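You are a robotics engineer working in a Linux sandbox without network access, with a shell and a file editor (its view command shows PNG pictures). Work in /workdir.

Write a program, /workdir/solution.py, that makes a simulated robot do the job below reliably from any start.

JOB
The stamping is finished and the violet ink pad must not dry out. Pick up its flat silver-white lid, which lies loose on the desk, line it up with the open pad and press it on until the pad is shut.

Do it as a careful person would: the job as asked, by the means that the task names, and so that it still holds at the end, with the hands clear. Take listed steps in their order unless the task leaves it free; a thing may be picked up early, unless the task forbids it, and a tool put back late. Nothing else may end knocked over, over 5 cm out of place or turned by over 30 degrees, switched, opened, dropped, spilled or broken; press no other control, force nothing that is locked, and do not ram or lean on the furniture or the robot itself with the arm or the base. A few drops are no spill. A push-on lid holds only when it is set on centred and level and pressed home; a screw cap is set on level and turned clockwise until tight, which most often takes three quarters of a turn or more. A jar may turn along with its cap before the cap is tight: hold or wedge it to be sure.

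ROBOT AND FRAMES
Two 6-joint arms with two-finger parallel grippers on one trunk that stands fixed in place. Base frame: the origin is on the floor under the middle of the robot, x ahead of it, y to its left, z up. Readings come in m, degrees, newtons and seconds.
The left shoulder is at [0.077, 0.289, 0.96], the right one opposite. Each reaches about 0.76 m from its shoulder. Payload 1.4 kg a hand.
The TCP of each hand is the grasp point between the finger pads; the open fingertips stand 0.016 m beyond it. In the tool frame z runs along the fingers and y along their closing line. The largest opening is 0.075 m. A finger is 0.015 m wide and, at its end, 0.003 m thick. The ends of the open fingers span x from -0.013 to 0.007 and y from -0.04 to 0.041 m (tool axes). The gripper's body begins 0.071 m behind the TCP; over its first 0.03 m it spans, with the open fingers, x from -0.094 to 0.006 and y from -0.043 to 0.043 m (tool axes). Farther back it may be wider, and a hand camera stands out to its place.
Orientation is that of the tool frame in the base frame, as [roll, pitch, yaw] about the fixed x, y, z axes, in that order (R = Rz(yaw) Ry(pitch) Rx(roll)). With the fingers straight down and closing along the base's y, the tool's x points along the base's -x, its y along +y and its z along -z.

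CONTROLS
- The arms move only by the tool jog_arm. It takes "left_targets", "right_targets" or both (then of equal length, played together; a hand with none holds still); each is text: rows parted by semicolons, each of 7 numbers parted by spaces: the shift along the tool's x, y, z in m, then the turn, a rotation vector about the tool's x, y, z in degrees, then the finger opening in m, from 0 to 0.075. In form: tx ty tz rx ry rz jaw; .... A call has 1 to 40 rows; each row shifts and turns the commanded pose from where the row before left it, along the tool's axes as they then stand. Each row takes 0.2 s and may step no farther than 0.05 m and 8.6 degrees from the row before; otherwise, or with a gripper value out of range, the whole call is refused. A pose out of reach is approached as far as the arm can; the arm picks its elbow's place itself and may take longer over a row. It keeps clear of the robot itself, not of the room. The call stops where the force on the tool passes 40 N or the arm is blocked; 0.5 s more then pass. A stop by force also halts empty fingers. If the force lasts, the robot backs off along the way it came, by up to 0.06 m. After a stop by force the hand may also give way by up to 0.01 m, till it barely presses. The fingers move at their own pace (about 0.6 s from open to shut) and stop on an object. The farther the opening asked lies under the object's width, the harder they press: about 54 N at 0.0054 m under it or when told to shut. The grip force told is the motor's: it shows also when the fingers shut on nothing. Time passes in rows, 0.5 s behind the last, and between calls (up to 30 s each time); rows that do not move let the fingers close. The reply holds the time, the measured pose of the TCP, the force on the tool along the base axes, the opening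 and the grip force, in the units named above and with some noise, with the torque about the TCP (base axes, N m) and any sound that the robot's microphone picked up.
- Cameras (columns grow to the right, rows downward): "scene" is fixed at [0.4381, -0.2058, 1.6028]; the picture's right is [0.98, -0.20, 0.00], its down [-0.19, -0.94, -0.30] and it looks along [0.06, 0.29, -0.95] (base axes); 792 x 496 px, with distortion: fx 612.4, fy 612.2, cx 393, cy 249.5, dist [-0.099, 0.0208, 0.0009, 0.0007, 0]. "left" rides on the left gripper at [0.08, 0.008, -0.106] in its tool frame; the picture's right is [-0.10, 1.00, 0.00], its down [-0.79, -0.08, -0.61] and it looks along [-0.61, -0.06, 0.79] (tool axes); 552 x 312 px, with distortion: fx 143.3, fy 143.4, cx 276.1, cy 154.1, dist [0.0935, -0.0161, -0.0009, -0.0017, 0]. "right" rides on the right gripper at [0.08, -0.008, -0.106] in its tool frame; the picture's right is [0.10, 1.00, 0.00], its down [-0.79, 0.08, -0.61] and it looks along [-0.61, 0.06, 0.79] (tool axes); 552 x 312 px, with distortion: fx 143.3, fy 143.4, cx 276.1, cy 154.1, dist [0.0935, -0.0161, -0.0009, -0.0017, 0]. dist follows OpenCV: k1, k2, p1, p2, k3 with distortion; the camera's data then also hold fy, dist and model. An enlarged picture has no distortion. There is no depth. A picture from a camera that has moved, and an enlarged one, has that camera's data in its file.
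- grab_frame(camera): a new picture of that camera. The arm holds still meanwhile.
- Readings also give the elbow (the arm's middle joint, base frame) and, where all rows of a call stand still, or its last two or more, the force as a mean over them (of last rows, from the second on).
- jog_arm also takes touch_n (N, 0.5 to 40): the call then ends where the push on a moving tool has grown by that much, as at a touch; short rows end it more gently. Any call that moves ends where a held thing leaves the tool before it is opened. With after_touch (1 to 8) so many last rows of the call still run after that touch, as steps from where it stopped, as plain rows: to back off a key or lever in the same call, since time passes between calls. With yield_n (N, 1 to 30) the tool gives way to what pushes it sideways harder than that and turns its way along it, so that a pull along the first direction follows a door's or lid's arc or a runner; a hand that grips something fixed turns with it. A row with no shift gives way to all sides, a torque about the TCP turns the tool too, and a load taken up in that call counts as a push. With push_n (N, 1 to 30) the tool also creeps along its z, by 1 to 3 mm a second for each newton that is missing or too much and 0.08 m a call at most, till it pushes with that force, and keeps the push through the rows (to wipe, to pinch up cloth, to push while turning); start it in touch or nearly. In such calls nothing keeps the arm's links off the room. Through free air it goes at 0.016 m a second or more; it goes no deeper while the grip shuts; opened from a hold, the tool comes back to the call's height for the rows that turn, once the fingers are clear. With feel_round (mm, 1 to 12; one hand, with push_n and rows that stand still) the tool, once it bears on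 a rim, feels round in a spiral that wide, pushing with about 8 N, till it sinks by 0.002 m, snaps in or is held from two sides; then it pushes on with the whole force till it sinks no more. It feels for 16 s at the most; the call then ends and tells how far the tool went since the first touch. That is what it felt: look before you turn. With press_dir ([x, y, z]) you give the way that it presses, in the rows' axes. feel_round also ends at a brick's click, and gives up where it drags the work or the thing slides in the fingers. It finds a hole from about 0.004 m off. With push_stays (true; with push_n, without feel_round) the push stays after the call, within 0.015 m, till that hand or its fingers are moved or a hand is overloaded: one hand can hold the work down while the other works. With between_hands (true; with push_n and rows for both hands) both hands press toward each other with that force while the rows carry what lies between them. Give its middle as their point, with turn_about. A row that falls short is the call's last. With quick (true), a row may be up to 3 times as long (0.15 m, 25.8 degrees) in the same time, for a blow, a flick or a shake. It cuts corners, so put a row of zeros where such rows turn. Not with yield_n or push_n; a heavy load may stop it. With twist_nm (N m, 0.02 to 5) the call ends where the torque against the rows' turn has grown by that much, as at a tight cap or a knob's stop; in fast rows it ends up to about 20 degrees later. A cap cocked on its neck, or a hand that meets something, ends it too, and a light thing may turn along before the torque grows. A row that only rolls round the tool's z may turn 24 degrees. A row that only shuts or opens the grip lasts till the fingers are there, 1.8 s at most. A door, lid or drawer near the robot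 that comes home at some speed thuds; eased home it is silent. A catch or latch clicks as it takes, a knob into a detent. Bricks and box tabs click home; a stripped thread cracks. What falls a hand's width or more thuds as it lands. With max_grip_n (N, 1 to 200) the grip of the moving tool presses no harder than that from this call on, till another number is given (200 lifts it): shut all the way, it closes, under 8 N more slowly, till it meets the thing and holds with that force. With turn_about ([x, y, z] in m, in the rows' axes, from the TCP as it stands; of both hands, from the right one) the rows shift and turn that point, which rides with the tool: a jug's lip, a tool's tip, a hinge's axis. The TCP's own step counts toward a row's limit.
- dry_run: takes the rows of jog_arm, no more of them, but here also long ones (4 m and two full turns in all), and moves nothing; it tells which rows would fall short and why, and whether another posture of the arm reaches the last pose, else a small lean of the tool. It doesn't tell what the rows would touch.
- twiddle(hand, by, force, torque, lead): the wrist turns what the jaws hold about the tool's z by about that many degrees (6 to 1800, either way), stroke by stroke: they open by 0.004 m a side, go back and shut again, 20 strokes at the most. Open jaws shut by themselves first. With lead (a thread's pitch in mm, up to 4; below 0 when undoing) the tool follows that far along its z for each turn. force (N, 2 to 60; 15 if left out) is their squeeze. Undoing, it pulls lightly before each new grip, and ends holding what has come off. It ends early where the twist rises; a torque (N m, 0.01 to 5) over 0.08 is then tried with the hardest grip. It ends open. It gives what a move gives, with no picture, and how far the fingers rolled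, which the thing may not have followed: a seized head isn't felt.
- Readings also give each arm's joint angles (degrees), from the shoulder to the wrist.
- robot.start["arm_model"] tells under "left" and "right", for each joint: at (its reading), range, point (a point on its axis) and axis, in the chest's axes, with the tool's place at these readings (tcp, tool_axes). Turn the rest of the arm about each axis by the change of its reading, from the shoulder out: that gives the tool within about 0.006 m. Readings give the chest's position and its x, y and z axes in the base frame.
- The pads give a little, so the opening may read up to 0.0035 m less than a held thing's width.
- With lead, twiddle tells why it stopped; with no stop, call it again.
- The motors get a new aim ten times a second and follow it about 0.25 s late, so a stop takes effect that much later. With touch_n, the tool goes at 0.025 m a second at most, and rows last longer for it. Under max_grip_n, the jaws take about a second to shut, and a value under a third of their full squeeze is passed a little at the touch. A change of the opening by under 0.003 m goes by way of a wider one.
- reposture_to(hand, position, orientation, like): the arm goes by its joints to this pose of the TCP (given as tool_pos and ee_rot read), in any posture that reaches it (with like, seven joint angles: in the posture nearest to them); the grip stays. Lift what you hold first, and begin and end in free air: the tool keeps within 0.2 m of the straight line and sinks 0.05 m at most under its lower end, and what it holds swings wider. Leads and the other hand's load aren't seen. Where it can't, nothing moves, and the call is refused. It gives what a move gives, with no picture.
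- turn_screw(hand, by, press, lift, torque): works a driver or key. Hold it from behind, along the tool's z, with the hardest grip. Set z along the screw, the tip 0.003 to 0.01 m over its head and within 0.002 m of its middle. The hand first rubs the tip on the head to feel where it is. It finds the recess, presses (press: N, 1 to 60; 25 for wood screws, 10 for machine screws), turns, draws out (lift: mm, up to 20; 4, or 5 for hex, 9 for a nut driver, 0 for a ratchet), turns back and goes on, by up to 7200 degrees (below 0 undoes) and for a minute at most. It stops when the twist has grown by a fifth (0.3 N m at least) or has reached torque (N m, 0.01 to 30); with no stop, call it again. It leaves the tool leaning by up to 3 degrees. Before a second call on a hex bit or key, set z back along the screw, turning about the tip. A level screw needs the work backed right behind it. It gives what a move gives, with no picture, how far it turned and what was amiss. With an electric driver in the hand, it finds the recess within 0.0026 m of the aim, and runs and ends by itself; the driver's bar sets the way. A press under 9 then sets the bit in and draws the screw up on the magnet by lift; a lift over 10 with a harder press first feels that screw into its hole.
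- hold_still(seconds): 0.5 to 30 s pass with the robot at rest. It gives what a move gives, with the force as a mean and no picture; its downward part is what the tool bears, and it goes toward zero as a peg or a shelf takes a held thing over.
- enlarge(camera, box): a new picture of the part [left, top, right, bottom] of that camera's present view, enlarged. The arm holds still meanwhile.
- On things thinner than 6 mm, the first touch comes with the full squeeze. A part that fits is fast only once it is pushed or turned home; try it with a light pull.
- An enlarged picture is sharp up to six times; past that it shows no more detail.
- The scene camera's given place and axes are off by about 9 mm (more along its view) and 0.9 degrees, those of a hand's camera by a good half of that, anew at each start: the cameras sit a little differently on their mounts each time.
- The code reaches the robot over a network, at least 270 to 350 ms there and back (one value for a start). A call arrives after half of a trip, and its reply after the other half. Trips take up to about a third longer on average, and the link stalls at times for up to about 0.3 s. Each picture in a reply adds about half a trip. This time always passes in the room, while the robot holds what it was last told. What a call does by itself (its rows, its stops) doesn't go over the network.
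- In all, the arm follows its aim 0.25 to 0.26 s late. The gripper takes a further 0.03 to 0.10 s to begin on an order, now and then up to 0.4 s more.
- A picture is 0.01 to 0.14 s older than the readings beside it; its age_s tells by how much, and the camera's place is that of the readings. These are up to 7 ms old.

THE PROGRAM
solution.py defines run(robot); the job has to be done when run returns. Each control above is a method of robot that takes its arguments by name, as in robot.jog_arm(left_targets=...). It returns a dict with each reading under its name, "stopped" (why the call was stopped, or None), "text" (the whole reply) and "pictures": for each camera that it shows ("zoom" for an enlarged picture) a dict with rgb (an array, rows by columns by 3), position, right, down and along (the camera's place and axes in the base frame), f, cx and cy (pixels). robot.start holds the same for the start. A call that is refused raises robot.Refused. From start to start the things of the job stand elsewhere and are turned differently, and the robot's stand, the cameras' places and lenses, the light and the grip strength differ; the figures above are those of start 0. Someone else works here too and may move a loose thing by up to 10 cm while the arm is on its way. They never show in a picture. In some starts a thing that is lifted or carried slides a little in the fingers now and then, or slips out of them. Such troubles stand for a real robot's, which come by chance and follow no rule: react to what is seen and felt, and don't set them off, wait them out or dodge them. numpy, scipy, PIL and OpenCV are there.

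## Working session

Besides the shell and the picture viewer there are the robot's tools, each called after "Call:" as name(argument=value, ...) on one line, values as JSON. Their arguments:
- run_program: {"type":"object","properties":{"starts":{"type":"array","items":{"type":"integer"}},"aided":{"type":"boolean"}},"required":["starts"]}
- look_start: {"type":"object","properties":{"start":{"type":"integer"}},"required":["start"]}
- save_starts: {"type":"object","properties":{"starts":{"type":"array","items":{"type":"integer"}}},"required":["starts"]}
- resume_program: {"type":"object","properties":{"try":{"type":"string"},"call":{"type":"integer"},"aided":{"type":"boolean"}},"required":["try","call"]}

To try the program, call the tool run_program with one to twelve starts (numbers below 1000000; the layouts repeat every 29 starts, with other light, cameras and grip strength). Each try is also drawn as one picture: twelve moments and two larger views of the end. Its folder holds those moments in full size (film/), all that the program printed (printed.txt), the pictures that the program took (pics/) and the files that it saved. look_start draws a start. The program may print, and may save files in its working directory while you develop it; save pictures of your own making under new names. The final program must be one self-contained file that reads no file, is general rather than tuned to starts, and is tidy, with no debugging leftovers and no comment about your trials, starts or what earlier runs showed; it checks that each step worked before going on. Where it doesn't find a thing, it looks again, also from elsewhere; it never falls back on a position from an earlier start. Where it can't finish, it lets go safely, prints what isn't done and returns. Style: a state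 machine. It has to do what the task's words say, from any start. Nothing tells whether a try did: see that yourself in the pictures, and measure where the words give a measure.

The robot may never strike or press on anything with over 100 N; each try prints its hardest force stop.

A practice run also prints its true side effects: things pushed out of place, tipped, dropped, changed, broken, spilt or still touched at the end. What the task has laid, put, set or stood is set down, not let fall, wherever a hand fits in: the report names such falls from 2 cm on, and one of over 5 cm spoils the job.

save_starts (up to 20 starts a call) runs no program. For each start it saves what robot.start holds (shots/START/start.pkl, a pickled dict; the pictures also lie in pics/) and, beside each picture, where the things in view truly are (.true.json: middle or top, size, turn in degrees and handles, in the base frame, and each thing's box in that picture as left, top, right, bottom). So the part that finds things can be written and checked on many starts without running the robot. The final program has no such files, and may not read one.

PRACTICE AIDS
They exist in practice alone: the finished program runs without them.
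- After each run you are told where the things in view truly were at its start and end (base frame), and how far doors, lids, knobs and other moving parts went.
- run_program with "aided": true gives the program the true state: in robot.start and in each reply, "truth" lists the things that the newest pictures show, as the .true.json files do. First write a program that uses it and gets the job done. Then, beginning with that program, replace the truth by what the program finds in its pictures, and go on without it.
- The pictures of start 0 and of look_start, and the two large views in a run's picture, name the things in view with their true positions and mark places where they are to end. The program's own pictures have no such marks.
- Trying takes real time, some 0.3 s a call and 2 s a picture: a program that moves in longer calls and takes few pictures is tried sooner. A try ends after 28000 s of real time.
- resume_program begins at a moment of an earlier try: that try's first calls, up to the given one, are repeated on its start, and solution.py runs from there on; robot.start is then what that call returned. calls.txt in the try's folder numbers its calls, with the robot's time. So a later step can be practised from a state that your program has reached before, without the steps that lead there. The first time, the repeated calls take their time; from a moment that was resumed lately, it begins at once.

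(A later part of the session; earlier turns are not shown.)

View /workdir/mine/a.png

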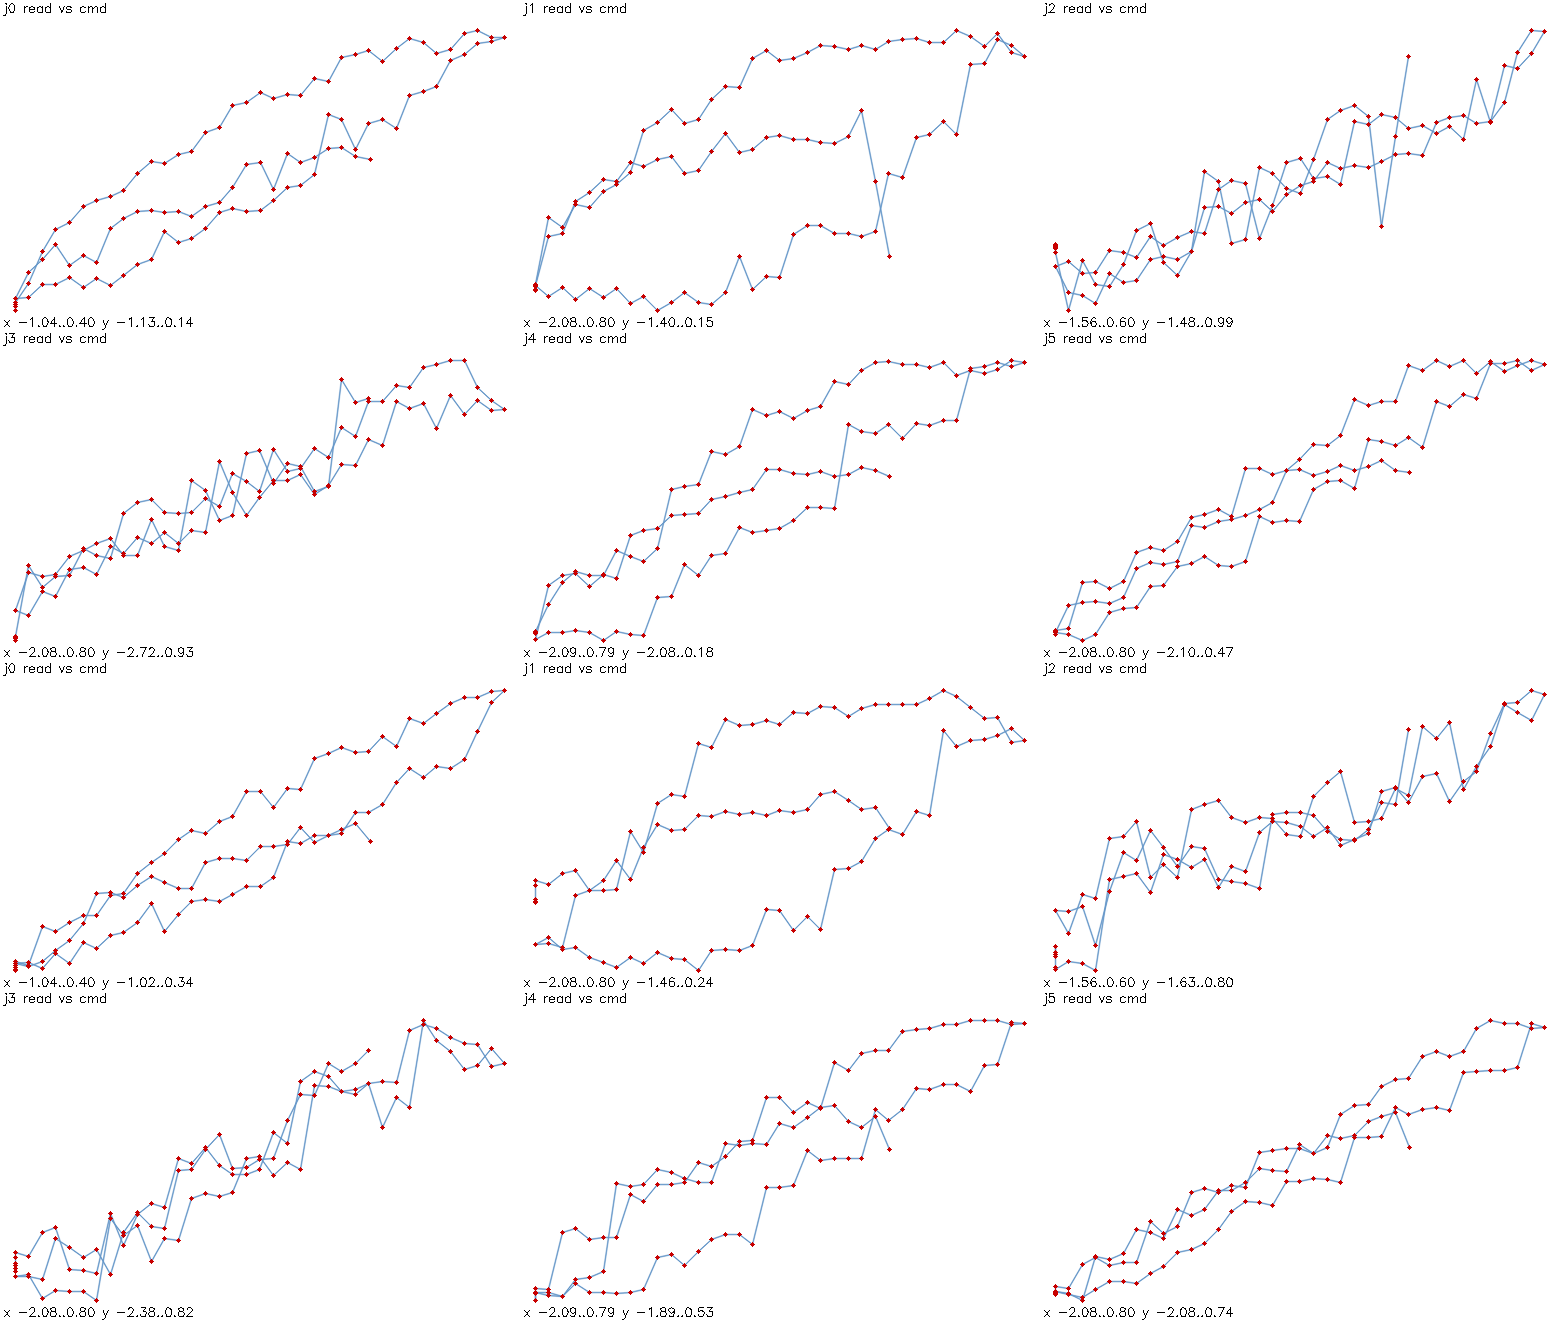

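```bash
cd /workdir && ls -la . src runs && cat build.py && cat src/a_geometry.py src/b_shapes.py
```

```text
.:
total 148
drwxr-xr-x  8 agent agent  4096 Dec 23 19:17 .
drwxr-xr-x 22 root  root   4096 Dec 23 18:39 ..
-rw-r--r--  1 agent agent   207 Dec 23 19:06 build.py
-rw-r--r--  1 agent agent  5945 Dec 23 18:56 calib.py
-rw-r--r--  1 agent agent 18822 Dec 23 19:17 core.py
-rw-r--r--  1 agent agent  2108 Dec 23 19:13 devlib.py
-rw-r--r--  1 agent agent  1566 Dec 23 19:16 dv.py
-rw-r--r--  1 agent agent  1834 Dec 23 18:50 kin.py
drwxr-xr-x  2 agent agent  4096 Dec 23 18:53 mine
-rw-r--r--  1 agent agent   617 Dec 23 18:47 mont.py
-rw-r--r--  1 agent agent  1170 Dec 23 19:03 ortho.py
drwxr-xr-x  2 agent agent  4096 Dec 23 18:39 pics
-rw-r--r--  1 agent agent   399 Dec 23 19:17 probe.py
drwxr-xr-x 10 agent agent  4096 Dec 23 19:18 runs
drwxr-xr-x 42 agent agent  4096 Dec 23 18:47 shots
-rw-r--r--  1 agent agent 21329 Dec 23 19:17 solution.py
drwxr-xr-x  2 agent agent  4096 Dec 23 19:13 src
drwxr-xr-x  3 agent agent  4096 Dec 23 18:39 start0
-rw-r--r--  1 agent agent   744 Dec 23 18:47 summ.py
-rw-r--r--  1 agent agent  1139 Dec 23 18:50 t1.py
-rw-r--r--  1 agent agent   528 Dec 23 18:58 t2.py
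-rw-r--r--  1 agent agent  1002 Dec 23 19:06 t3.py
-rw-r--r--  1 agent agent  1812 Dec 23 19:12 t4.py
-rw-r--r--  1 agent agent   581 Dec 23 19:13 t5.py
-rw-r--r--  1 agent agent  1220 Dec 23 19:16 t6.py
-rw-r--r--  1 agent agent   484 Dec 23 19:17 t7.py
-rw-r--r--  1 agent agent   750 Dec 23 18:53 tile.py

runs:
total 40
drwxr-xr-x 10 agent agent 4096 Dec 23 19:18 .
drwxr-xr-x  8 agent agent 4096 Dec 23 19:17 ..
drwxr-xr-x  4 agent agent 4096 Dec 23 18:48 003_start0
drwxr-xr-x  4 agent agent 4096 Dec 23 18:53 004_start3
drwxr-xr-x  4 agent agent 4096 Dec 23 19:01 005_start3
drwxr-xr-x  4 agent agent 4096 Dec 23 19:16 006_start26
drwxr-xr-x  4 agent agent 4096 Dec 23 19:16 006_start39
drwxr-xr-x  4 agent agent 4096 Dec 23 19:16 006_start8
drwxr-xr-x  4 agent agent 4096 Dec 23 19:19 007_start39
drwxr-xr-x  4 agent agent 4096 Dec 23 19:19 007_start8

src:
total 32
drwxr-xr-x 2 agent agent 4096 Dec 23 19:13 .
drwxr-xr-x 8 agent agent 4096 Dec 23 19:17 ..
-rw-r--r-- 1 agent agent 2021 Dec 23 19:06 a_geometry.py
-rw-r--r-- 1 agent agent 4080 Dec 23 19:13 b_shapes.py
-rw-r--r-- 1 agent agent 9691 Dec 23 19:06 c_vision.py
-rw-r--r-- 1 agent agent 3030 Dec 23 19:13 d_kinematics.py
import glob,sys
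src=''.join(open(f).read() for f in sorted(glob.glob('src/*.py')))
open('core.py','w').write(src)
extra=''.join(open(f).read() for f in sys.argv[1:])
open('solution.py','w').write(src+extra)
"""Shut the violet ink pad: pick up its lid, line it up by camera, set it on and press it home.

The scene camera finds both parts roughly. All fine work is steered by the working hand's own
camera, which measures fingers, lid and pad against each other, so that the errors of the arm's
readings drop out. Lengths are in m and angles in radians unless a name says otherwise.
"""
from collections import namedtuple

import cv2
import numpy as np
from scipy.spatial.transform import Rotation

MM = 1e-3
DEG = np.pi / 180


# ---------------------------------------------------------------- poses (4 x 4 matrices)

def pose(rotation=np.eye(3), position=(0, 0, 0)):
    matrix = np.eye(4)
    matrix[:3, :3], matrix[:3, 3] = rotation, position
    return matrix


def turn(vector):
    return Rotation.from_rotvec(vector).as_matrix()


def shift(x=0.0, y=0.0, z=0.0):
    return pose(position=(x, y, z))


def level(position, heading):
    return pose(turn([0, 0, heading]), position)


def inverse(matrix):
    return pose(matrix[:3, :3].T, -matrix[:3, :3].T @ matrix[:3, 3])


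def apply(matrix, points):
    return np.asarray(points) @ matrix[:3, :3].T + matrix[:3, 3]


def step(vector):
    """The pose of a shift and a rotation vector, given as six numbers."""
    return pose(turn(vector[3:]), vector[:3])


def offset(first, second):
    """The six numbers that lead from one pose to another, in the axes of the first."""
    between = inverse(first) @ second
    return np.r_[between[:3, 3], Rotation.from_matrix(between[:3, :3]).as_rotvec()]


def heading_of(matrix):
    return np.arctan2(matrix[1, 0], matrix[0, 0])


def unit(vectors):
    return vectors / np.linalg.norm(vectors, axis=-1, keepdims=True)


def wrap(angle):
    return (angle + np.pi) % (2 * np.pi) - np.pi


HALF_TURN = level((0, 0, 0), np.pi)


def facing(matrix, direction):
    """A part's pose or the same turned by half, whichever has its x along the direction."""
    return matrix if matrix[:3, 0] @ direction >= 0 else matrix @ HALF_TURN


# ---------------------------------------------------------------- shapes
# A part's frame has x along its length and z up, and lies on its underside: for the lid under
# the middle of its plate, for the pad under the middle of its tray, which is off the base's.

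Box = namedtuple("Box", "middle half radius")
CORNERS = np.array([(x, y, z) for x in (-1, 1) for y in (-1, 1) for z in (-1, 1)])


def box(length, width, bottom, top, radius=0.0, x=0.0, y=0.0):
    """A box with rounded edges, given in mm."""
    return Box(np.array([x, y, (bottom + top) / 2]) * MM,
               np.array([length, width, top - bottom]) / 2 * MM, radius * MM)


class Part:
    """A rigid thing made of boxes, and the colour by which its top is known."""

    def __init__(self, name, boxes, colour):
        self.name, self.boxes, self.colour = name, boxes, colour

    def hulls(self):
        return [b.middle + CORNERS * b.half for b in self.boxes]

    def edges(self, eye):
        """Points on the edges that show from the eye, the edges' directions and weights."""
        found = [self._edge(b, axis, np.roll([0, first, second], axis), eye)
                 for b in self.boxes for axis in range(3) for first in (-1, 1) for second in (-1, 1)]
        return [np.concatenate(column) for column in zip(*found)]

    def _edge(self, own, axis, side, eye):
        along = np.eye(3)[axis]
        reach = own.half[axis] - own.radius - 0.8 * MM
        count = int(np.clip(reach / MM, 0, 24)) if axis < 2 else int(max(reach, 0) / (0.6 * MM))
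        points = own.middle + side * (own.half - own.radius) + np.outer(np.linspace(-reach, reach, count), along)
        faces = ((eye - points) * side > 0).sum(axis=1)
        grazing = np.cross(along, eye - points)
        grazing *= np.sign(grazing @ side)[:, None]
        points = points + own.radius * unit(np.where((faces == 2)[:, None], side, grazing))
        shown = faces == 1 if axis == 2 else faces > 0
        for other in self.boxes:
            if other is not own:
                half = other.half - 0.3 * other.radius + 0.02 * MM
                hits = (other.middle + np.array([-half, half]) - points[:, None]) / (eye - points)[:, None]
                enter, leave = hits.min(axis=1).max(axis=1), hits.max(axis=1).min(axis=1)
                shown &= (enter > leave) | (leave < 0)
        weights = np.where((faces == 2) & (own.radius > 0), 0.4, 1.0)
        return points[shown], np.tile(along, (shown.sum(), 1)), weights[shown]


def paleness(rgb):
    return np.log(rgb.min(axis=-1) + 12)


def violetness(rgb):
    return np.log((rgb[..., 2] + 12) / (rgb[..., 1] + 12))


LID = Part("lid", [box(95.0, 60.0, 11.0, 12.0), box(94.4, 59.4, 4.2, 11.0),
                   box(2.0, 55.0, 0.0, 11.0, x=48.5, y=1.0), box(2.0, 55.0, 0.0, 11.0, x=-48.5, y=1.0)], paleness)
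PAD = Part("pad", [box(95.0, 64.0, 0.0, 7.5, 1.5, y=2.0), box(85.4, 54.4, 7.3, 10.5, 0.8),
                   box(82.6, 51.6, 10.2, 12.0, 0.6)], violetness)


class Fingers:
    """Both fingers at an opening, in the tool frame, by the outline that the hand camera sees."""

    OUTLINE = np.array([(-28.7, 0, -15), (-4.4, 0, 16), (7, 0, 16), (7, 2.6, 16), (7, 7.45, -10), (7, 13.9, -25)]) * MM

    def __init__(self, opening):
        self.outlines = [(self.OUTLINE + [0, opening / 2, 0]) * [1, side, 1] for side in (-1, 1)]

    def hulls(self):
        return [hull for a, b, c, d, e, f in self.outlines
                for hull in (np.array([a, b, c, d, e]), np.array([a, e, e + 3.5 * (f - e), b + 2.5 * (a - b)]))]

    def edges(self, eye):
        points, directions = [], []
        for outline in self.outlines:
            for first, second in zip(outline[:4], outline[1:5]):
                count = int(np.clip(np.linalg.norm(second - first) / (0.6 * MM), 5, 20))
                points.append(first + np.outer(np.linspace(0.12, 0.88, count), second - first))
                directions.append(np.tile(unit(second - first), (count, 1)))
        points = np.concatenate(points)
        return points, np.concatenate(directions), np.ones(len(points))
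```

```bash
cd /workdir && cat src/c_vision.py src/d_kinematics.py
```

```text
# ---------------------------------------------------------------- vision

Fit = namedtuple("Fit", "pose support count")


def spread(sideways, height, tilt, yaw):
    """The covariance of a part's pose, in its own axes."""
    return np.diag(np.square([sideways, sideways, height, tilt, tilt, yaw]))


class Picture:
    """A picture with its camera's pose in the base frame. It finds parts by their colour and edges."""

    def __init__(self, data, correction=np.eye(4)):
        axes = Rotation.from_matrix(np.c_[data["right"], data["down"], data["along"]]).as_matrix()
        self.pose = pose(axes, data["position"]) @ correction
        self.focal = np.array([data["f"], data.get("fy", data["f"])])
        self.centre = np.array([data["cx"], data["cy"]])
        self.distortion = data.get("dist")
        self.rgb = cv2.GaussianBlur(np.asarray(data["rgb"], np.float32), (0, 0), 0.8)
        self.free = np.ones(self.rgb.shape[:2], np.float32)

    def project(self, points):
        local = apply(inverse(self.pose), points)
        flat = np.clip(local[..., :2] / np.maximum(local[..., 2:], MM), -2, 2)
        if self.distortion is not None:
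            k1, k2, p1, p2 = self.distortion[:4]
            radius = np.square(flat).sum(axis=-1, keepdims=True)
            flat = (flat * (1 + k1 * radius + k2 * radius ** 2 + 2 * (flat @ [p2, p1])[..., None])
                    + radius * np.array([p2, p1]))
        return self.centre + self.focal * flat

    @staticmethod
    def sample(image, pixels):
        grid = pixels.astype(np.float32).reshape(len(pixels), -1, 2)
        values = cv2.remap(image, grid, None, cv2.INTER_LINEAR, borderMode=cv2.BORDER_CONSTANT)
        return values.reshape(pixels.shape[:-1] + image.shape[2:])

    def cover(self, shape, place, margin):
        """Leave what the shape hides, and a margin in pixels, out of all later searches."""
        for hull in shape.hulls():
            outline = cv2.convexHull(np.round(self.project(apply(place, hull))).astype(np.int32))
            cv2.fillConvexPoly(self.free, outline, 0.0)
            cv2.polylines(self.free, [outline], True, 0.0, 2 * margin + 1)

    def candidates(self, part, plane, reach, count=3):
        """Poses on a plane, within reach of its origin, where a patch of the part's size and colour lies."""
        cell = 2 * MM
        ticks = np.arange(-reach, reach, cell)
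        pixels = self.project(apply(plane, np.stack(np.meshgrid(ticks, ticks, [TOP], indexing="ij"), -1)[:, :, 0]))
        seen = self.sample(self.free, pixels)
        colour = part.colour(self.sample(self.rgb, pixels)) * seen
        x, y = np.meshgrid(*2 * [np.arange(-34, 35) * cell], indexing="ij")
        headings = np.arange(-90, 90, 6) * DEG
        scores = []
        for heading in headings:
            u, v = x * np.cos(heading) + y * np.sin(heading), y * np.cos(heading) - x * np.sin(heading)
            lengthwise, crosswise = abs(u) < 43 * MM, abs(v) < 26 * MM
            zones = [lengthwise & crosswise]
            zones += [crosswise & (abs(s * u - 54 * MM) < 5 * MM) for s in (-1, 1)]
            zones += [lengthwise & (abs(s * v - 37 * MM) < 5 * MM) for s in (-1, 1)]
            kernels = [(zone / zone.sum()).astype(np.float32) for zone in zones]
            shares = np.array([cv2.filter2D(seen, -1, k, borderType=cv2.BORDER_CONSTANT) for k in kernels])
            means = np.array([cv2.filter2D(colour, -1, k, borderType=cv2.BORDER_CONSTANT) for k in kernels])
            means /= np.maximum(shares, 0.01)
            contrast = np.where(shares[1:] > 0.2, means[0] - means[1:], 0.1)
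            scores.append((shares[0] > 0.4) * (np.tanh(contrast / 0.6).mean(axis=0) + 0.5 * contrast.min(axis=0)))
        best, which = np.max(scores, axis=0), np.argmax(scores, axis=0)
        found = []
        while len(found) < count and best.max() > 0.25:
            i, j = np.unravel_index(best.argmax(), best.shape)
            found.append(plane @ level((ticks[i], ticks[j], 0), headings[which[i, j]]))
            best[np.hypot(*np.meshgrid(ticks - ticks[i], ticks - ticks[j], indexing="ij")) < 0.04] = 0
        return found

    def fit(self, shape, guesses, covariance):
        """The pose near one of the guesses at which the shape's edges match the picture's best."""
        responses = self._responses()
        fits = [self._refine(shape, start, guess, covariance)
                for guess in guesses for start in self._search(shape, guess, covariance, responses)]
        return max(fits, key=lambda fit: fit[0])[1]

    def _edges(self, shape, place):
        """The shape's edge points: own coordinates, pixels, normals, weights, and motion along the normals."""
        points, directions, weights = shape.edges(apply(inverse(place), self.pose[:3, 3]))
        pixels = self.project(apply(place, points))
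        tangents = unit(self.project(apply(place, points + 0.1 * MM * directions)) - pixels)
        normals = tangents[:, ::-1] * [-1, 1]
        moved = np.array([self.project(apply(place @ step(1e-5 * axis), points)) for axis in np.eye(6)])
        return points, pixels, normals, weights, ((moved - pixels) * normals).sum(axis=-1).T / 1e-5

    def _responses(self):
        """How surely an edge lies at each pixel, for eight directions of its normal."""
        smooth = cv2.GaussianBlur(self.rgb, (0, 0), 1.0)
        across, down = (cv2.Sobel(smooth, -1, dx, 1 - dx) / 8 for dx in (1, 0))
        brightness = cv2.blur(smooth.mean(axis=2), (7, 7)) + 25
        slopes = [np.linalg.norm(across * np.cos(a) + down * np.sin(a), axis=2) / brightness
                  for a in np.arange(8) * np.pi / 8]
        steepest = np.max(slopes, axis=0) + 1e-6
        return [((s / steepest) ** 6 * s ** 2 / (s ** 2 + 0.04 ** 2) * self.free).astype(np.float32) for s in slopes]

    def _search(self, shape, guess, covariance, responses, count=4):
        """A few good starting poses, from a random search that narrows down step by step."""
        points, _, normals, weights, motion = (column[::2] for column in self._edges(shape, guess))
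        sectors = np.round(np.arctan2(normals[:, 1], normals[:, 0]) / (np.pi / 8)).astype(int) % 8
        prior, stiffness = np.linalg.inv(covariance), motion.T @ motion / len(motion)
        random = np.random.default_rng(0)
        tries = random.multivariate_normal(np.zeros(6), covariance, 5000)
        tries[0] = 0
        for blur in (8, 4, 2):
            moved = points @ turn(tries[:, 3:]).transpose(0, 2, 1) + tries[:, None, :3]
            pixels = self.project(apply(guess, moved))
            scores = -0.002 * np.einsum("ni,ij,nj->n", tries, prior, tries)
            for sector in np.unique(sectors):
                wide = cv2.dilate(responses[sector], np.ones((blur + 1, blur + 1), np.uint8))
                wide = cv2.GaussianBlur(wide, (0, 0), blur / 2) + 0.3 * (1 - self.free)
                chosen = sectors == sector
                scores += self.sample(wide, pixels[:, chosen]) @ weights[chosen] / weights.sum()
            leaders = tries[np.argsort(-scores)[:100]]
            jitter = np.linalg.inv(stiffness / (0.35 * blur) ** 2 + 2 * prior)
            tries = np.r_[leaders, np.repeat(leaders, 30, axis=0) + random.multivariate_normal(np.zeros(6), jitter, 3000)]
        starts = []
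        for leader in leaders:
            if len(starts) < count and all((leader - s) @ stiffness @ (leader - s) > 4 for s in starts):
                starts.append(leader)
        return [guess @ step(s) for s in starts]

    def _nearest_edges(self, pixels, normals, reach):
        """For each point the distance along its normal to the likeliest edge, its sureness, and whether it shows."""
        distances = np.arange(-2 * reach - 1, 2 * reach + 1.01, 0.25)
        grid = (pixels[:, None, None] + distances[:, None, None] * normals[:, None, None]
                + np.arange(-4, 5)[:, None] * (normals[:, ::-1] * [1, -1])[:, None, None])
        shown = self.sample(self.free, grid).min(axis=(1, 2)) > 0.99
        profiles = self.sample(self.rgb, grid).mean(axis=2)
        slopes = np.linalg.norm(profiles[:, 6:] - profiles[:, :-6], axis=2) / 1.5
        slopes /= profiles.mean(axis=(1, 2))[:, None] + 25
        sure = slopes ** 2 / (slopes ** 2 + 0.04 ** 2)
        peaks = (slopes[:, 1:-1] >= slopes[:, :-2]) & (slopes[:, 1:-1] > slopes[:, 2:])
        sure, distances = sure[:, 1:-1] * peaks, distances[4:-4]
        best = (sure * np.exp(-0.5 * (distances / reach) ** 2)).argmax(axis=1)
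        return distances[best], sure[np.arange(len(best)), best] * shown, shown

    def _refine(self, shape, place, guess, covariance):
        """Pull the shape's edges onto the picture's. Gives a score and the fit."""
        prior = np.linalg.inv(covariance)
        for reach in (3.0, 2.0, 1.5, 1.0):
            _, pixels, normals, weights, motion = self._edges(shape, place)
            distances, sure, shown = self._nearest_edges(pixels, normals, reach)
            strayed, change = offset(guess, place), np.zeros(6)
            for _ in range(6):
                misses = distances - motion @ change
                trust = 0.3 * weights * sure / (1 + (misses / (0.6 * reach)) ** 2) ** 2
                change = np.linalg.solve((motion.T * trust) @ motion + prior,
                                         (motion.T * trust) @ distances - prior @ strayed)
            place = place @ step(change)
        matched = weights @ (sure * np.exp(-0.5 * (misses / 0.9) ** 2))
        total = weights @ shown
        strayed = offset(guess, place)
        return (matched - 0.3 * total - 0.3 * strayed @ prior @ strayed,
                Fit(place, matched / max(total, 1.0), total))


TOP = 12 * MM


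# ---------------------------------------------------------------- kinematics

JOINTS = [0, 1, 3, 4, 5, 6]


def rotation_about(point, axis, angle):
    rotation = turn(axis * angle)
    return pose(rotation, point - rotation @ point)


class Linkage:
    """One arm's joints: a turntable, three parallel hinges, and a wrist whose last two axes cross."""

    def __init__(self, start, side):
        model = start["arm_model"][side]
        chest = pose(np.transpose(start["chest axes"]), start["chest position"])
        self.limits = np.radians(model["range"])[JOINTS]
        self.zero = np.radians(model["at"])[JOINTS]
        self.points = apply(chest, np.array(model["point"])[JOINTS])
        self.axes = unit(np.array(model["axis"])[JOINTS] @ chest[:3, :3].T)
        tool = chest @ pose(np.transpose(model["tool_axes"]), model["tcp"])
        self.tool = pose(Rotation.from_matrix(tool[:3, :3]).as_matrix(), tool[:3, 3])
        square = np.radians([0, 0, 90, 0, 90, 0])
        self.points, self.axes, self.tool = self.chain(square)
        self.zero = square
        self.wrist = self.points[5] + self.axes[5] * ((self.points[4] - self.points[5]) @ self.axes[5])

    def chain(self, angles):
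        """The joints' points and axes and the tool's pose at these angles."""
        moved, points, axes = np.eye(4), [], []
        for point, axis, change in zip(self.points, self.axes, angles - self.zero):
            points.append(apply(moved, point))
            axes.append(moved[:3, :3] @ axis)
            moved = moved @ rotation_about(point, axis, change)
        return np.array(points), np.array(axes), moved @ self.tool

    def pose_at(self, angles):
        return self.chain(angles)[2]

    def angles_for(self, tool):
        """The elbow-up joint angles for a tool pose, and their least room to a limit (below 0: out of reach)."""
        moved = tool @ inverse(self.tool)
        wrist = apply(moved, self.wrist) - self.points[0]
        bearing = np.arctan2(wrist[1], wrist[0])
        pitch, yaw, roll = Rotation.from_matrix(turn([0, 0, -bearing]) @ moved[:3, :3]).as_euler("YZX")
        shoulder, elbow, hinge, cross = (complex(p[2], p[0]) for p in np.r_[self.points[1:4], [self.wrist]] - self.points[0])
        upper, fore = elbow - shoulder, hinge - elbow
        span = complex(wrist[2], np.hypot(wrist[0], wrist[1])) - (cross - hinge) * np.exp(1j * pitch) - shoulder
        cosine = (abs(span) ** 2 - abs(upper) ** 2 - abs(fore) ** 2) / (2 * abs(upper) * abs(fore))
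        bend = np.arccos(np.clip(cosine, -1, 1))
        second = bend - np.angle(fore / upper)
        first = np.angle(span / (upper + fore * np.exp(1j * second)))
        signs = np.sign(self.axes[range(6), [2, 1, 1, 1, 2, 0]])
        angles = self.zero + signs * np.array([bearing, first, second, wrap(pitch - first - second), yaw, roll])
        straightness = bend if cosine < 1 else 1 - cosine
        return angles, min((angles - self.limits[:, 0]).min(), (self.limits[:, 1] - angles).min(), straightness - 12 * DEG)
```

```bash
cd /workdir && cat devlib.py probe.py dv.py tile.py t3.py calib.py
```

```text
import pickle
np.set_printoptions(precision=3,suppress=True,linewidth=170)
def rpose(r,s): return pose(Rotation.from_euler('xyz',r[s+'_ee_rot'],degrees=True).as_matrix(),r[s+'_tool_pos'])
def hand(p,head,tilt):
    h=np.radians(head);t=np.radians(tilt)
    f=np.array([np.cos(h),np.sin(h),0]);u=np.array([0,0,1.])
    z=np.sin(t)*f-np.cos(t)*u; y=np.cross(u,f); x=np.cross(y,z)
    return pose(np.c_[x,y,z],p)
class Dev:
    def __init__(s,robot):
        s.r=robot; s.last=robot.start; s.cmd={k:rpose(robot.start,k) for k in ['left','right']}; s.jaw={k:robot.start[k+'_finger_gap'] for k in s.cmd}
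        s.L={k:Linkage(robot.start,k) for k in s.cmd};s.log=[]
    def go(s,k,G,jaw=None,st=0.03,deg=6,**kw):
        if jaw is not None: s.jaw[k]=jaw
        A=s.cmd[k];d=offset(A,G);n=int(max(1,np.ceil(np.linalg.norm(d[:3])/st),np.ceil(np.linalg.norm(d[3:])/DEG/deg)))
        P=[A@step(d*i/n) for i in range(n+1)]
        rows=[' '.join('%.6f'%v for v in [*(offset(a,b)*[1,1,1,1/DEG,1/DEG,1/DEG]),s.jaw[k]]) for a,b in zip(P,P[1:])]
        r=s.r.jog_arm(**{k+'_targets':';'.join(rows)},**kw)
        s.cmd[k]=G.copy() if not r['stopped'] else rpose(r,k); s.last=r
        s.log.append(('go',k,G,{a:b for a,b in r.items() if a!='pictures'}))
        if r['stopped']: print(r['stopped'])
        return r
    def zoom(s,cam,X,tag,pad=8):
        if cam=='scene': pic=Picture(s.r.start['pictures'][cam])
        else:
            pic=Picture(s.r.start['pictures'][cam]);pic.pose=rpose(s.last,cam)@inverse(rpose(s.r.start,cam))@pic.pose
        u=pic.project(X);H,W=pic.free.shape;lo=np.clip(u.min(0)-pad,0,[W-20,H-20]);hi=np.clip(u.max(0)+pad,lo+20,[W,H])
        r=s.r.enlarge(camera=cam,box=[int(lo[0]),int(lo[1]),int(hi[0]),int(hi[1])])
        s.log.append(('pic',cam,tag,r['pictures']['zoom'],r.get('truth'),rpose(s.last,cam) if cam!='scene' else None,s.last.get(cam+'_finger_gap')))
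        return r
    def save(s): pickle.dump((s.r.start,s.log),open('log.pkl','wb'))
def truth(r,n):
    t=[t for t in r['truth'] if t['name']==n][0]; return level(np.r_[t['centre'][:2],0.76],np.radians(t['yaw']+90))
def run(robot):
    D=Dev(robot)
    D.go('right',hand([0.19,-0.28,0.98],5,0))
    k='left';G=hand([0.47,0.0,0.84],0,25);D.go(k,G);q0=D.L[k].angles_for(G)[0]
    x=np.zeros(6)
    for sg,n in((-1,26),(1,36),(-1,36)):
        for i in range(n):
            x=x+sg*np.array([0.04,0.08,0.06,0.08,0.08,0.08]);D.go(k,D.L[k].pose_at(q0+x*DEG))
    for i in range(5):
        D.go(k,D.cmd[k])
    D.save()
import json,pickle,glob,time,os,sys
from core import *
from tile import tile
np.set_printoptions(precision=3,suppress=True,linewidth=170)
def load(f):
    f=f[:-4] if f.endswith('.png') else f
    p=json.load(open(f+'.json'));p['rgb']=cv2.imread(f+'.png')[:,:,::-1];return p
def draw(pic,items,s=2,txt='',flip=True):
    im=(255*np.clip(pic.rgb[:,:,::-1]/max(150,np.percentile(pic.rgb,99)),0,1)**0.5).astype(np.uint8)
    im[cv2.morphologyEx(pic.free,cv2.MORPH_GRADIENT,np.ones((2,2)))>0]=(0,160,0)
    im=cv2.resize(im,None,fx=s,fy=s,interpolation=cv2.INTER_CUBIC)
    for sh,T,*col in items:
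        for u in pic._edges(sh,T)[1]:
            if abs(u).max()<3000: cv2.circle(im,tuple(np.round((u*s+(s-1)/2)*16).astype(int).tolist()),18,col[0] if col else (0,0,255),-1,cv2.LINE_AA,4)
    if flip: im=im[::-1,::-1].copy()
    cv2.putText(im,txt,(5,30),0,1,(0,255,255),2)
    return im
def six(T): return np.r_[T[:3,3]*1e3,Rotation.from_matrix(T[:3,:3]).as_euler('xyz',degrees=True)].round(2)
def sixd(v): return np.r_[v[:3]*1e3,np.degrees(v[3:])].round(2)
def plot(x,y,title,w=260,h=200):
    im=np.full((h,w,3),255,'u1');x=np.array(x);y=np.array(y)
    lo=np.array([x.min(),y.min()]);hi=np.array([x.max(),y.max()]);P=((np.c_[x,y]-lo)/(hi-lo+1e-9)*[w-30,-(h-50)]+[15,h-20]).astype(np.int32)
    cv2.polylines(im,[P],False,(200,150,100),1,cv2.LINE_AA)
    for u in P: cv2.circle(im,tuple(u.tolist()),2,(0,0,200),-1)
    cv2.putText(im,title,(3,12),0,0.42,(0,0,0));cv2.putText(im,'x %.2f..%.2f y %.2f..%.2f'%(lo[0],hi[0],lo[1],hi[1]),(3,h-4),0,0.42,(0,0,0));return im
import sys,cv2,numpy as np,os
def tile(files,out,cols=2,w=780):
    ims=[]
    for f in files:
        im=cv2.imread(f) if isinstance(f,str) else f
        h=int(w*0.63); s=min(w/im.shape[1],h/im.shape[0])
        im=cv2.resize(im,None,fx=s,fy=s,interpolation=cv2.INTER_AREA if s<1 else cv2.INTER_CUBIC)
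        c=np.zeros((h,w,3),np.uint8); c[:im.shape[0],:im.shape[1]]=im[:h,:w]
        if isinstance(f,str): cv2.putText(c,f.replace('runs/','').replace('pics/','')[:-4],(5,18),0,0.55,(0,255,255),1)
        ims.append(c)
    while len(ims)%cols: ims.append(ims[0]*0)
    cv2.imwrite(out,np.vstack([np.hstack(ims[i:i+cols]) for i in range(0,len(ims),cols)]))
if __name__=='__main__': tile(sys.argv[4:],sys.argv[1],int(sys.argv[2]),int(sys.argv[3]))
from dv import *
ims=[]
for ns,sh,c in [(['005','008','012','015','019','022'],LID,[0.48,0.08,0.76]),(['027','031','034','038','041','045'],PAD,[0.377,-0.003,0.76])]:
    for n in ns:
        pic=Picture(load(f'runs/004_start3/pics/{n}_zoom'));t=time.time()
        g=level(c,0);f=pic.fit(sh,[g,g@HALF_TURN],spread(0.012,0.008,3*DEG,3*DEG))
        print(n,six(f.pose),round(f.support,2),f.count,round(time.time()-t,2));ims.append(draw(pic,[(sh,f.pose)],txt=n))
tile(ims,'mine/a.png',3,660)
for s in range(40):
    d=pickle.load(open(f'shots/{s}/start.pkl','rb'));pic=Picture(d['pictures']['scene']);t=time.time()
    th={t['name']:t for t in json.load(open(f'shots/{s}/pics/000_scene.true.json'))['things']}
    o=[]
    for sh,n in [(LID,'lid of the violet ink pad'),(PAD,'violet ink pad')]:
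        o.append([(int(np.hypot(*(c[:2,3]-th[n]['centre'][:2]))*1e3),int((heading_of(c)/DEG-th[n]['yaw'])%180-90)) for c in pic.candidates(sh,shift(0.55,0,0.75),0.36)])
    print(s,*o,round(time.time()-t,1))
import json,cv2,numpy as np
from kin import *
from scipy.optimize import least_squares
from scipy.ndimage import map_coordinates
np.set_printoptions(precision=3,suppress=True,linewidth=150)
def load(f):
    p=json.load(open(f+'.json'));p['rgb']=cv2.imread(f+'.png')[:,:,::-1];return p
def feat(p):
    a=cv2.GaussianBlur(p['rgb'].astype(np.float32),(0,0),0.8); return np.sqrt(a+4)
def proj(p,X): return np.c_[p['cx']+p['f']*X[:,0]/X[:,2],p['cy']+p['f']*X[:,1]/X[:,2]]
def padboxes(d):
    return [((0,0,d['hb']/2),(32,47.5,d['hb']/2),d['rb']),((d['ox'],d['oy'],d['hr']-4),(d['wr'],d['lr'],4),d['rr']),((d['oxi'],d['oy'],d['hi']-4),(d['wi'],d['li'],4),d['ri'])]
def lidboxes(d):
    return [((0,0,12-d['tp']/2),(d['wp'],d['lp'],d['tp']/2),0),((0,0,(d['zs']+12-d['tp'])/2),(d['ws'],d['ls'],(12-d['tp']-d['zs'])/2),0)]+[((d['oe'],s*(49.5-1),(d['he']+d['ze'])/2),(d['we'],1,(d['he']-d['ze'])/2),0) for s in (1,-1)]
def samples(boxes,T,n=24):
    eye=inv(T)[:3,3]*1e3;P=[];D=[];ok=[];ids=[]
    for bi,(c,h,r) in enumerate(boxes):
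        c=np.array(c,float);h=np.array(h,float)
        for a in range(3):
            b,e=(a+1)%3,(a+2)%3
            for sb in(-1,1):
                for se in(-1,1):
                    m=n if a<2 else 4
                    X=np.tile(c,(m,1));X[:,a]+=np.linspace(-1,1,m)*max(h[a]-r-0.8,0.1);X[:,b]+=sb*(h[b]-r);X[:,e]+=se*(h[e]-r)
                    v=eye-X;fb=v[:,b]*sb>0;fe=v[:,e]*se>0
                    N=np.zeros((m,3));N[:,b]=sb;N[:,e]=se
                    S=np.cross(np.eye(3)[a],v);S*=np.sign((S*N).sum(1))[:,None]
                    N=np.where((fb&fe)[:,None],N,S);N/=np.linalg.norm(N,axis=1)[:,None]
                    P.append(X+r*N);D.append(np.tile(np.eye(3)[a],(m,1)));ok.append((fb|fe)&((a<2)|(fb^fe)));ids+= [(bi,a,sb,se,int(x)) for x in fb&fe]
    P=np.vstack(P);D=np.vstack(D);ok=np.concatenate(ok);ids=np.array(ids)
    for bi,(c,h,r) in enumerate(boxes):
        v=eye-P;hh=np.array(h)-0.3*r-0.05
        t1=(np.array(c)-hh-P)/v;t2=(np.array(c)+hh-P)/v
        hit=(np.minimum(t1,t2).max(1)<np.maximum(t1,t2).min(1))&(np.maximum(t1,t2).min(1)>0)
        ok&=~hit|(ids[:,0]==bi)
    return P*1e-3,D,ok,ids
def app(T,X): return X@T[:3,:3].T+T[:3,3]
def measure(p,boxes,T,R):
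    P,D,ok,ids=samples(boxes,T);u=proj(p,app(T,P));t=proj(p,app(T,P+1e-4*D))-u;t/=np.linalg.norm(t,axis=1)[:,None];n=np.c_[-t[:,1],t[:,0]]
    s=np.arange(-R-1,R+1.01,0.25);g=u[:,None,None]+s[None,:,None,None]*n[:,None,None]+np.arange(-3,4)[None,None,:,None]*t[:,None,None]
    pr=np.stack([map_coordinates(p['F'][:,:,c],[g[...,1],g[...,0]],order=1).mean(2) for c in range(3)],-1)
    G=np.linalg.norm(pr[:,4:]-pr[:,:-4],axis=2);s=s[2:-2]
    k=(G*np.exp(-0.5*(s/R)**2)).argmax(1);H,W=p['F'].shape[:2]
    gg=G[np.arange(len(k)),k]
    ok&=(k>0)&(k<len(s)-1)&(gg>0.2)&(u[:,0]>6)&(u[:,1]>6)&(u[:,0]<W-6)&(u[:,1]<H-6)
    return ok,u+s[k][:,None]*n,n,np.minimum(gg,0.8)/0.8,ids,u
def upd(T,x): return T@pose(rv(x[3:]*1e-2),x[:3]*1e-3)
R_='runs/004_start3/pics/'
def pick(pts,col,row): return np.array([[551-(x-900*col)/900*552,311-(y-567*row)/900*552] for x,y in pts])
def pick2(pts,col,row): return np.array([[(x-780*col)/780*552,(y-491*row)/780*552] for x,y in pts])
L=np.array([[-30,-47.5,12],[30,-47.5,12],[30,47.5,12],[-30,47.5,12]])*1e-3
I=np.array([[-23,-40.5,12],[27,-40.5,12],[27,40.5,12],[-23,40.5,12]])*1e-3
lid={'012':pick([(351,334),(772,304),(630,110),(381,128)],0,0),'015':pick([(1514,322),(1663,190),(1295,99),(1105,169)],1,0),'022':pick([(728,848),(668,746),(243,724),(152,824)],0,1),
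'008':pick2([(1259,37),(914,56),(1015,369),(1238,355)],1,0),'019':pick2([(163,1147),(187,1295),(551,1328),(648,1198)],0,2)}
pad={'034':pick([(1335,886),(1682,850),(1545,688),(1327,712)],1,1),'038':pick([(638,1392),(765,1293),(435,1231),(283,1285)],0,2),'045':pick([(1588,1358),(1552,1288),(1190,1273),(1122,1341)],1,2),
'031':pick2([(1178,85),(897,103),(995,360),(1188,344)],1,0),'041':pick2([(187,1205),(201,1319),(519,1341),(590,1238)],0,2)}
def init(d,M):
    out=[]
    for k,u in d.items():
        p=load(R_+k+'_zoom');p['F']=feat(p);K=np.array([[p['f'],0,p['cx']],[0,p['f'],p['cy']],[0,0,1]])
        _,r,t=cv2.solvePnP(M,u,K,None,flags=cv2.SOLVEPNP_SQPNP);out.append([p,pose(rv(r.ravel()),t.ravel())])
    return out
def bundle(V,mk,d,free,name):
    for R in [5,4,3,2,2,1.5,1.5]:
        Ms=[measure(p,mk(d),T,R) for p,T in V]
        def res(x):
            dd=dict(d);dd.update({k:d[k]+x[6*len(V)+i] for i,k in enumerate(free)});o=[]
            for i,((p,T),(ok,m,n,w,_,_)) in enumerate(zip(V,Ms)):
                T2=upd(T,x[6*i:6*i+6]);P=samples(mk(dd),T)[0]
                o.append((((proj(p,app(T2,P))-m)*n).sum(1)*w)[ok])
            return np.concatenate(o+[x[6*len(V):]*0.5])
        s=least_squares(res,np.zeros(6*len(V)+len(free)),loss='cauchy',f_scale=R/3,max_nfev=8)
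        for i in range(len(V)): V[i][1]=upd(V[i][1],s.x[6*i:6*i+6])
        d.update({k:d[k]+s.x[6*len(V)+i] for i,k in enumerate(free)})
        print(R,np.median(abs(s.fun)).round(3),{k:round(float(v),2) for k,v in d.items()})
    ims=[]
    for p,T in V:
        im=cv2.resize((255*(p['rgb'][:,:,::-1]/255.)**0.45).astype(np.uint8),None,fx=2,fy=2,interpolation=cv2.INTER_CUBIC)
        P,D,ok,ids=samples(mk(d),T)
        for u in proj(p,app(T,P))[ok]: cv2.circle(im,tuple(np.round((u*2+0.5)*16).astype(int)),16,(0,0,255),-1,cv2.LINE_AA,4)
        ims.append(im[::-1,::-1])
        C=pose(np.c_[p['right'],p['down'],p['along']],p['position']);W=C@T
        print(W[:3,3],Rot.from_matrix(W[:3,:3]).as_euler('xyz',degrees=True))
    from tile import tile; tile(ims[:4],name,2,1000)
if __name__=='__main__':
    d=dict(tp=0.8,wp=30,lp=47.5,ws=30,ls=47.4,zs=4,oe=0,he=11,ze=0,we=28)
    bundle(init(lid,L),lidboxes,d,['tp','wp','lp','zs','oe','he','we','ze'],'mine/a.png')
    d=dict(hb=7.5,rb=1.2,ox=2,oy=0,hr=10.5,wr=27,lr=42.5,rr=0.7,oxi=2,hi=12,wi=25.5,li=41,ri=0.5)
    bundle(init(pad,I),padboxes,d,list(d),'mine/b.png')
```

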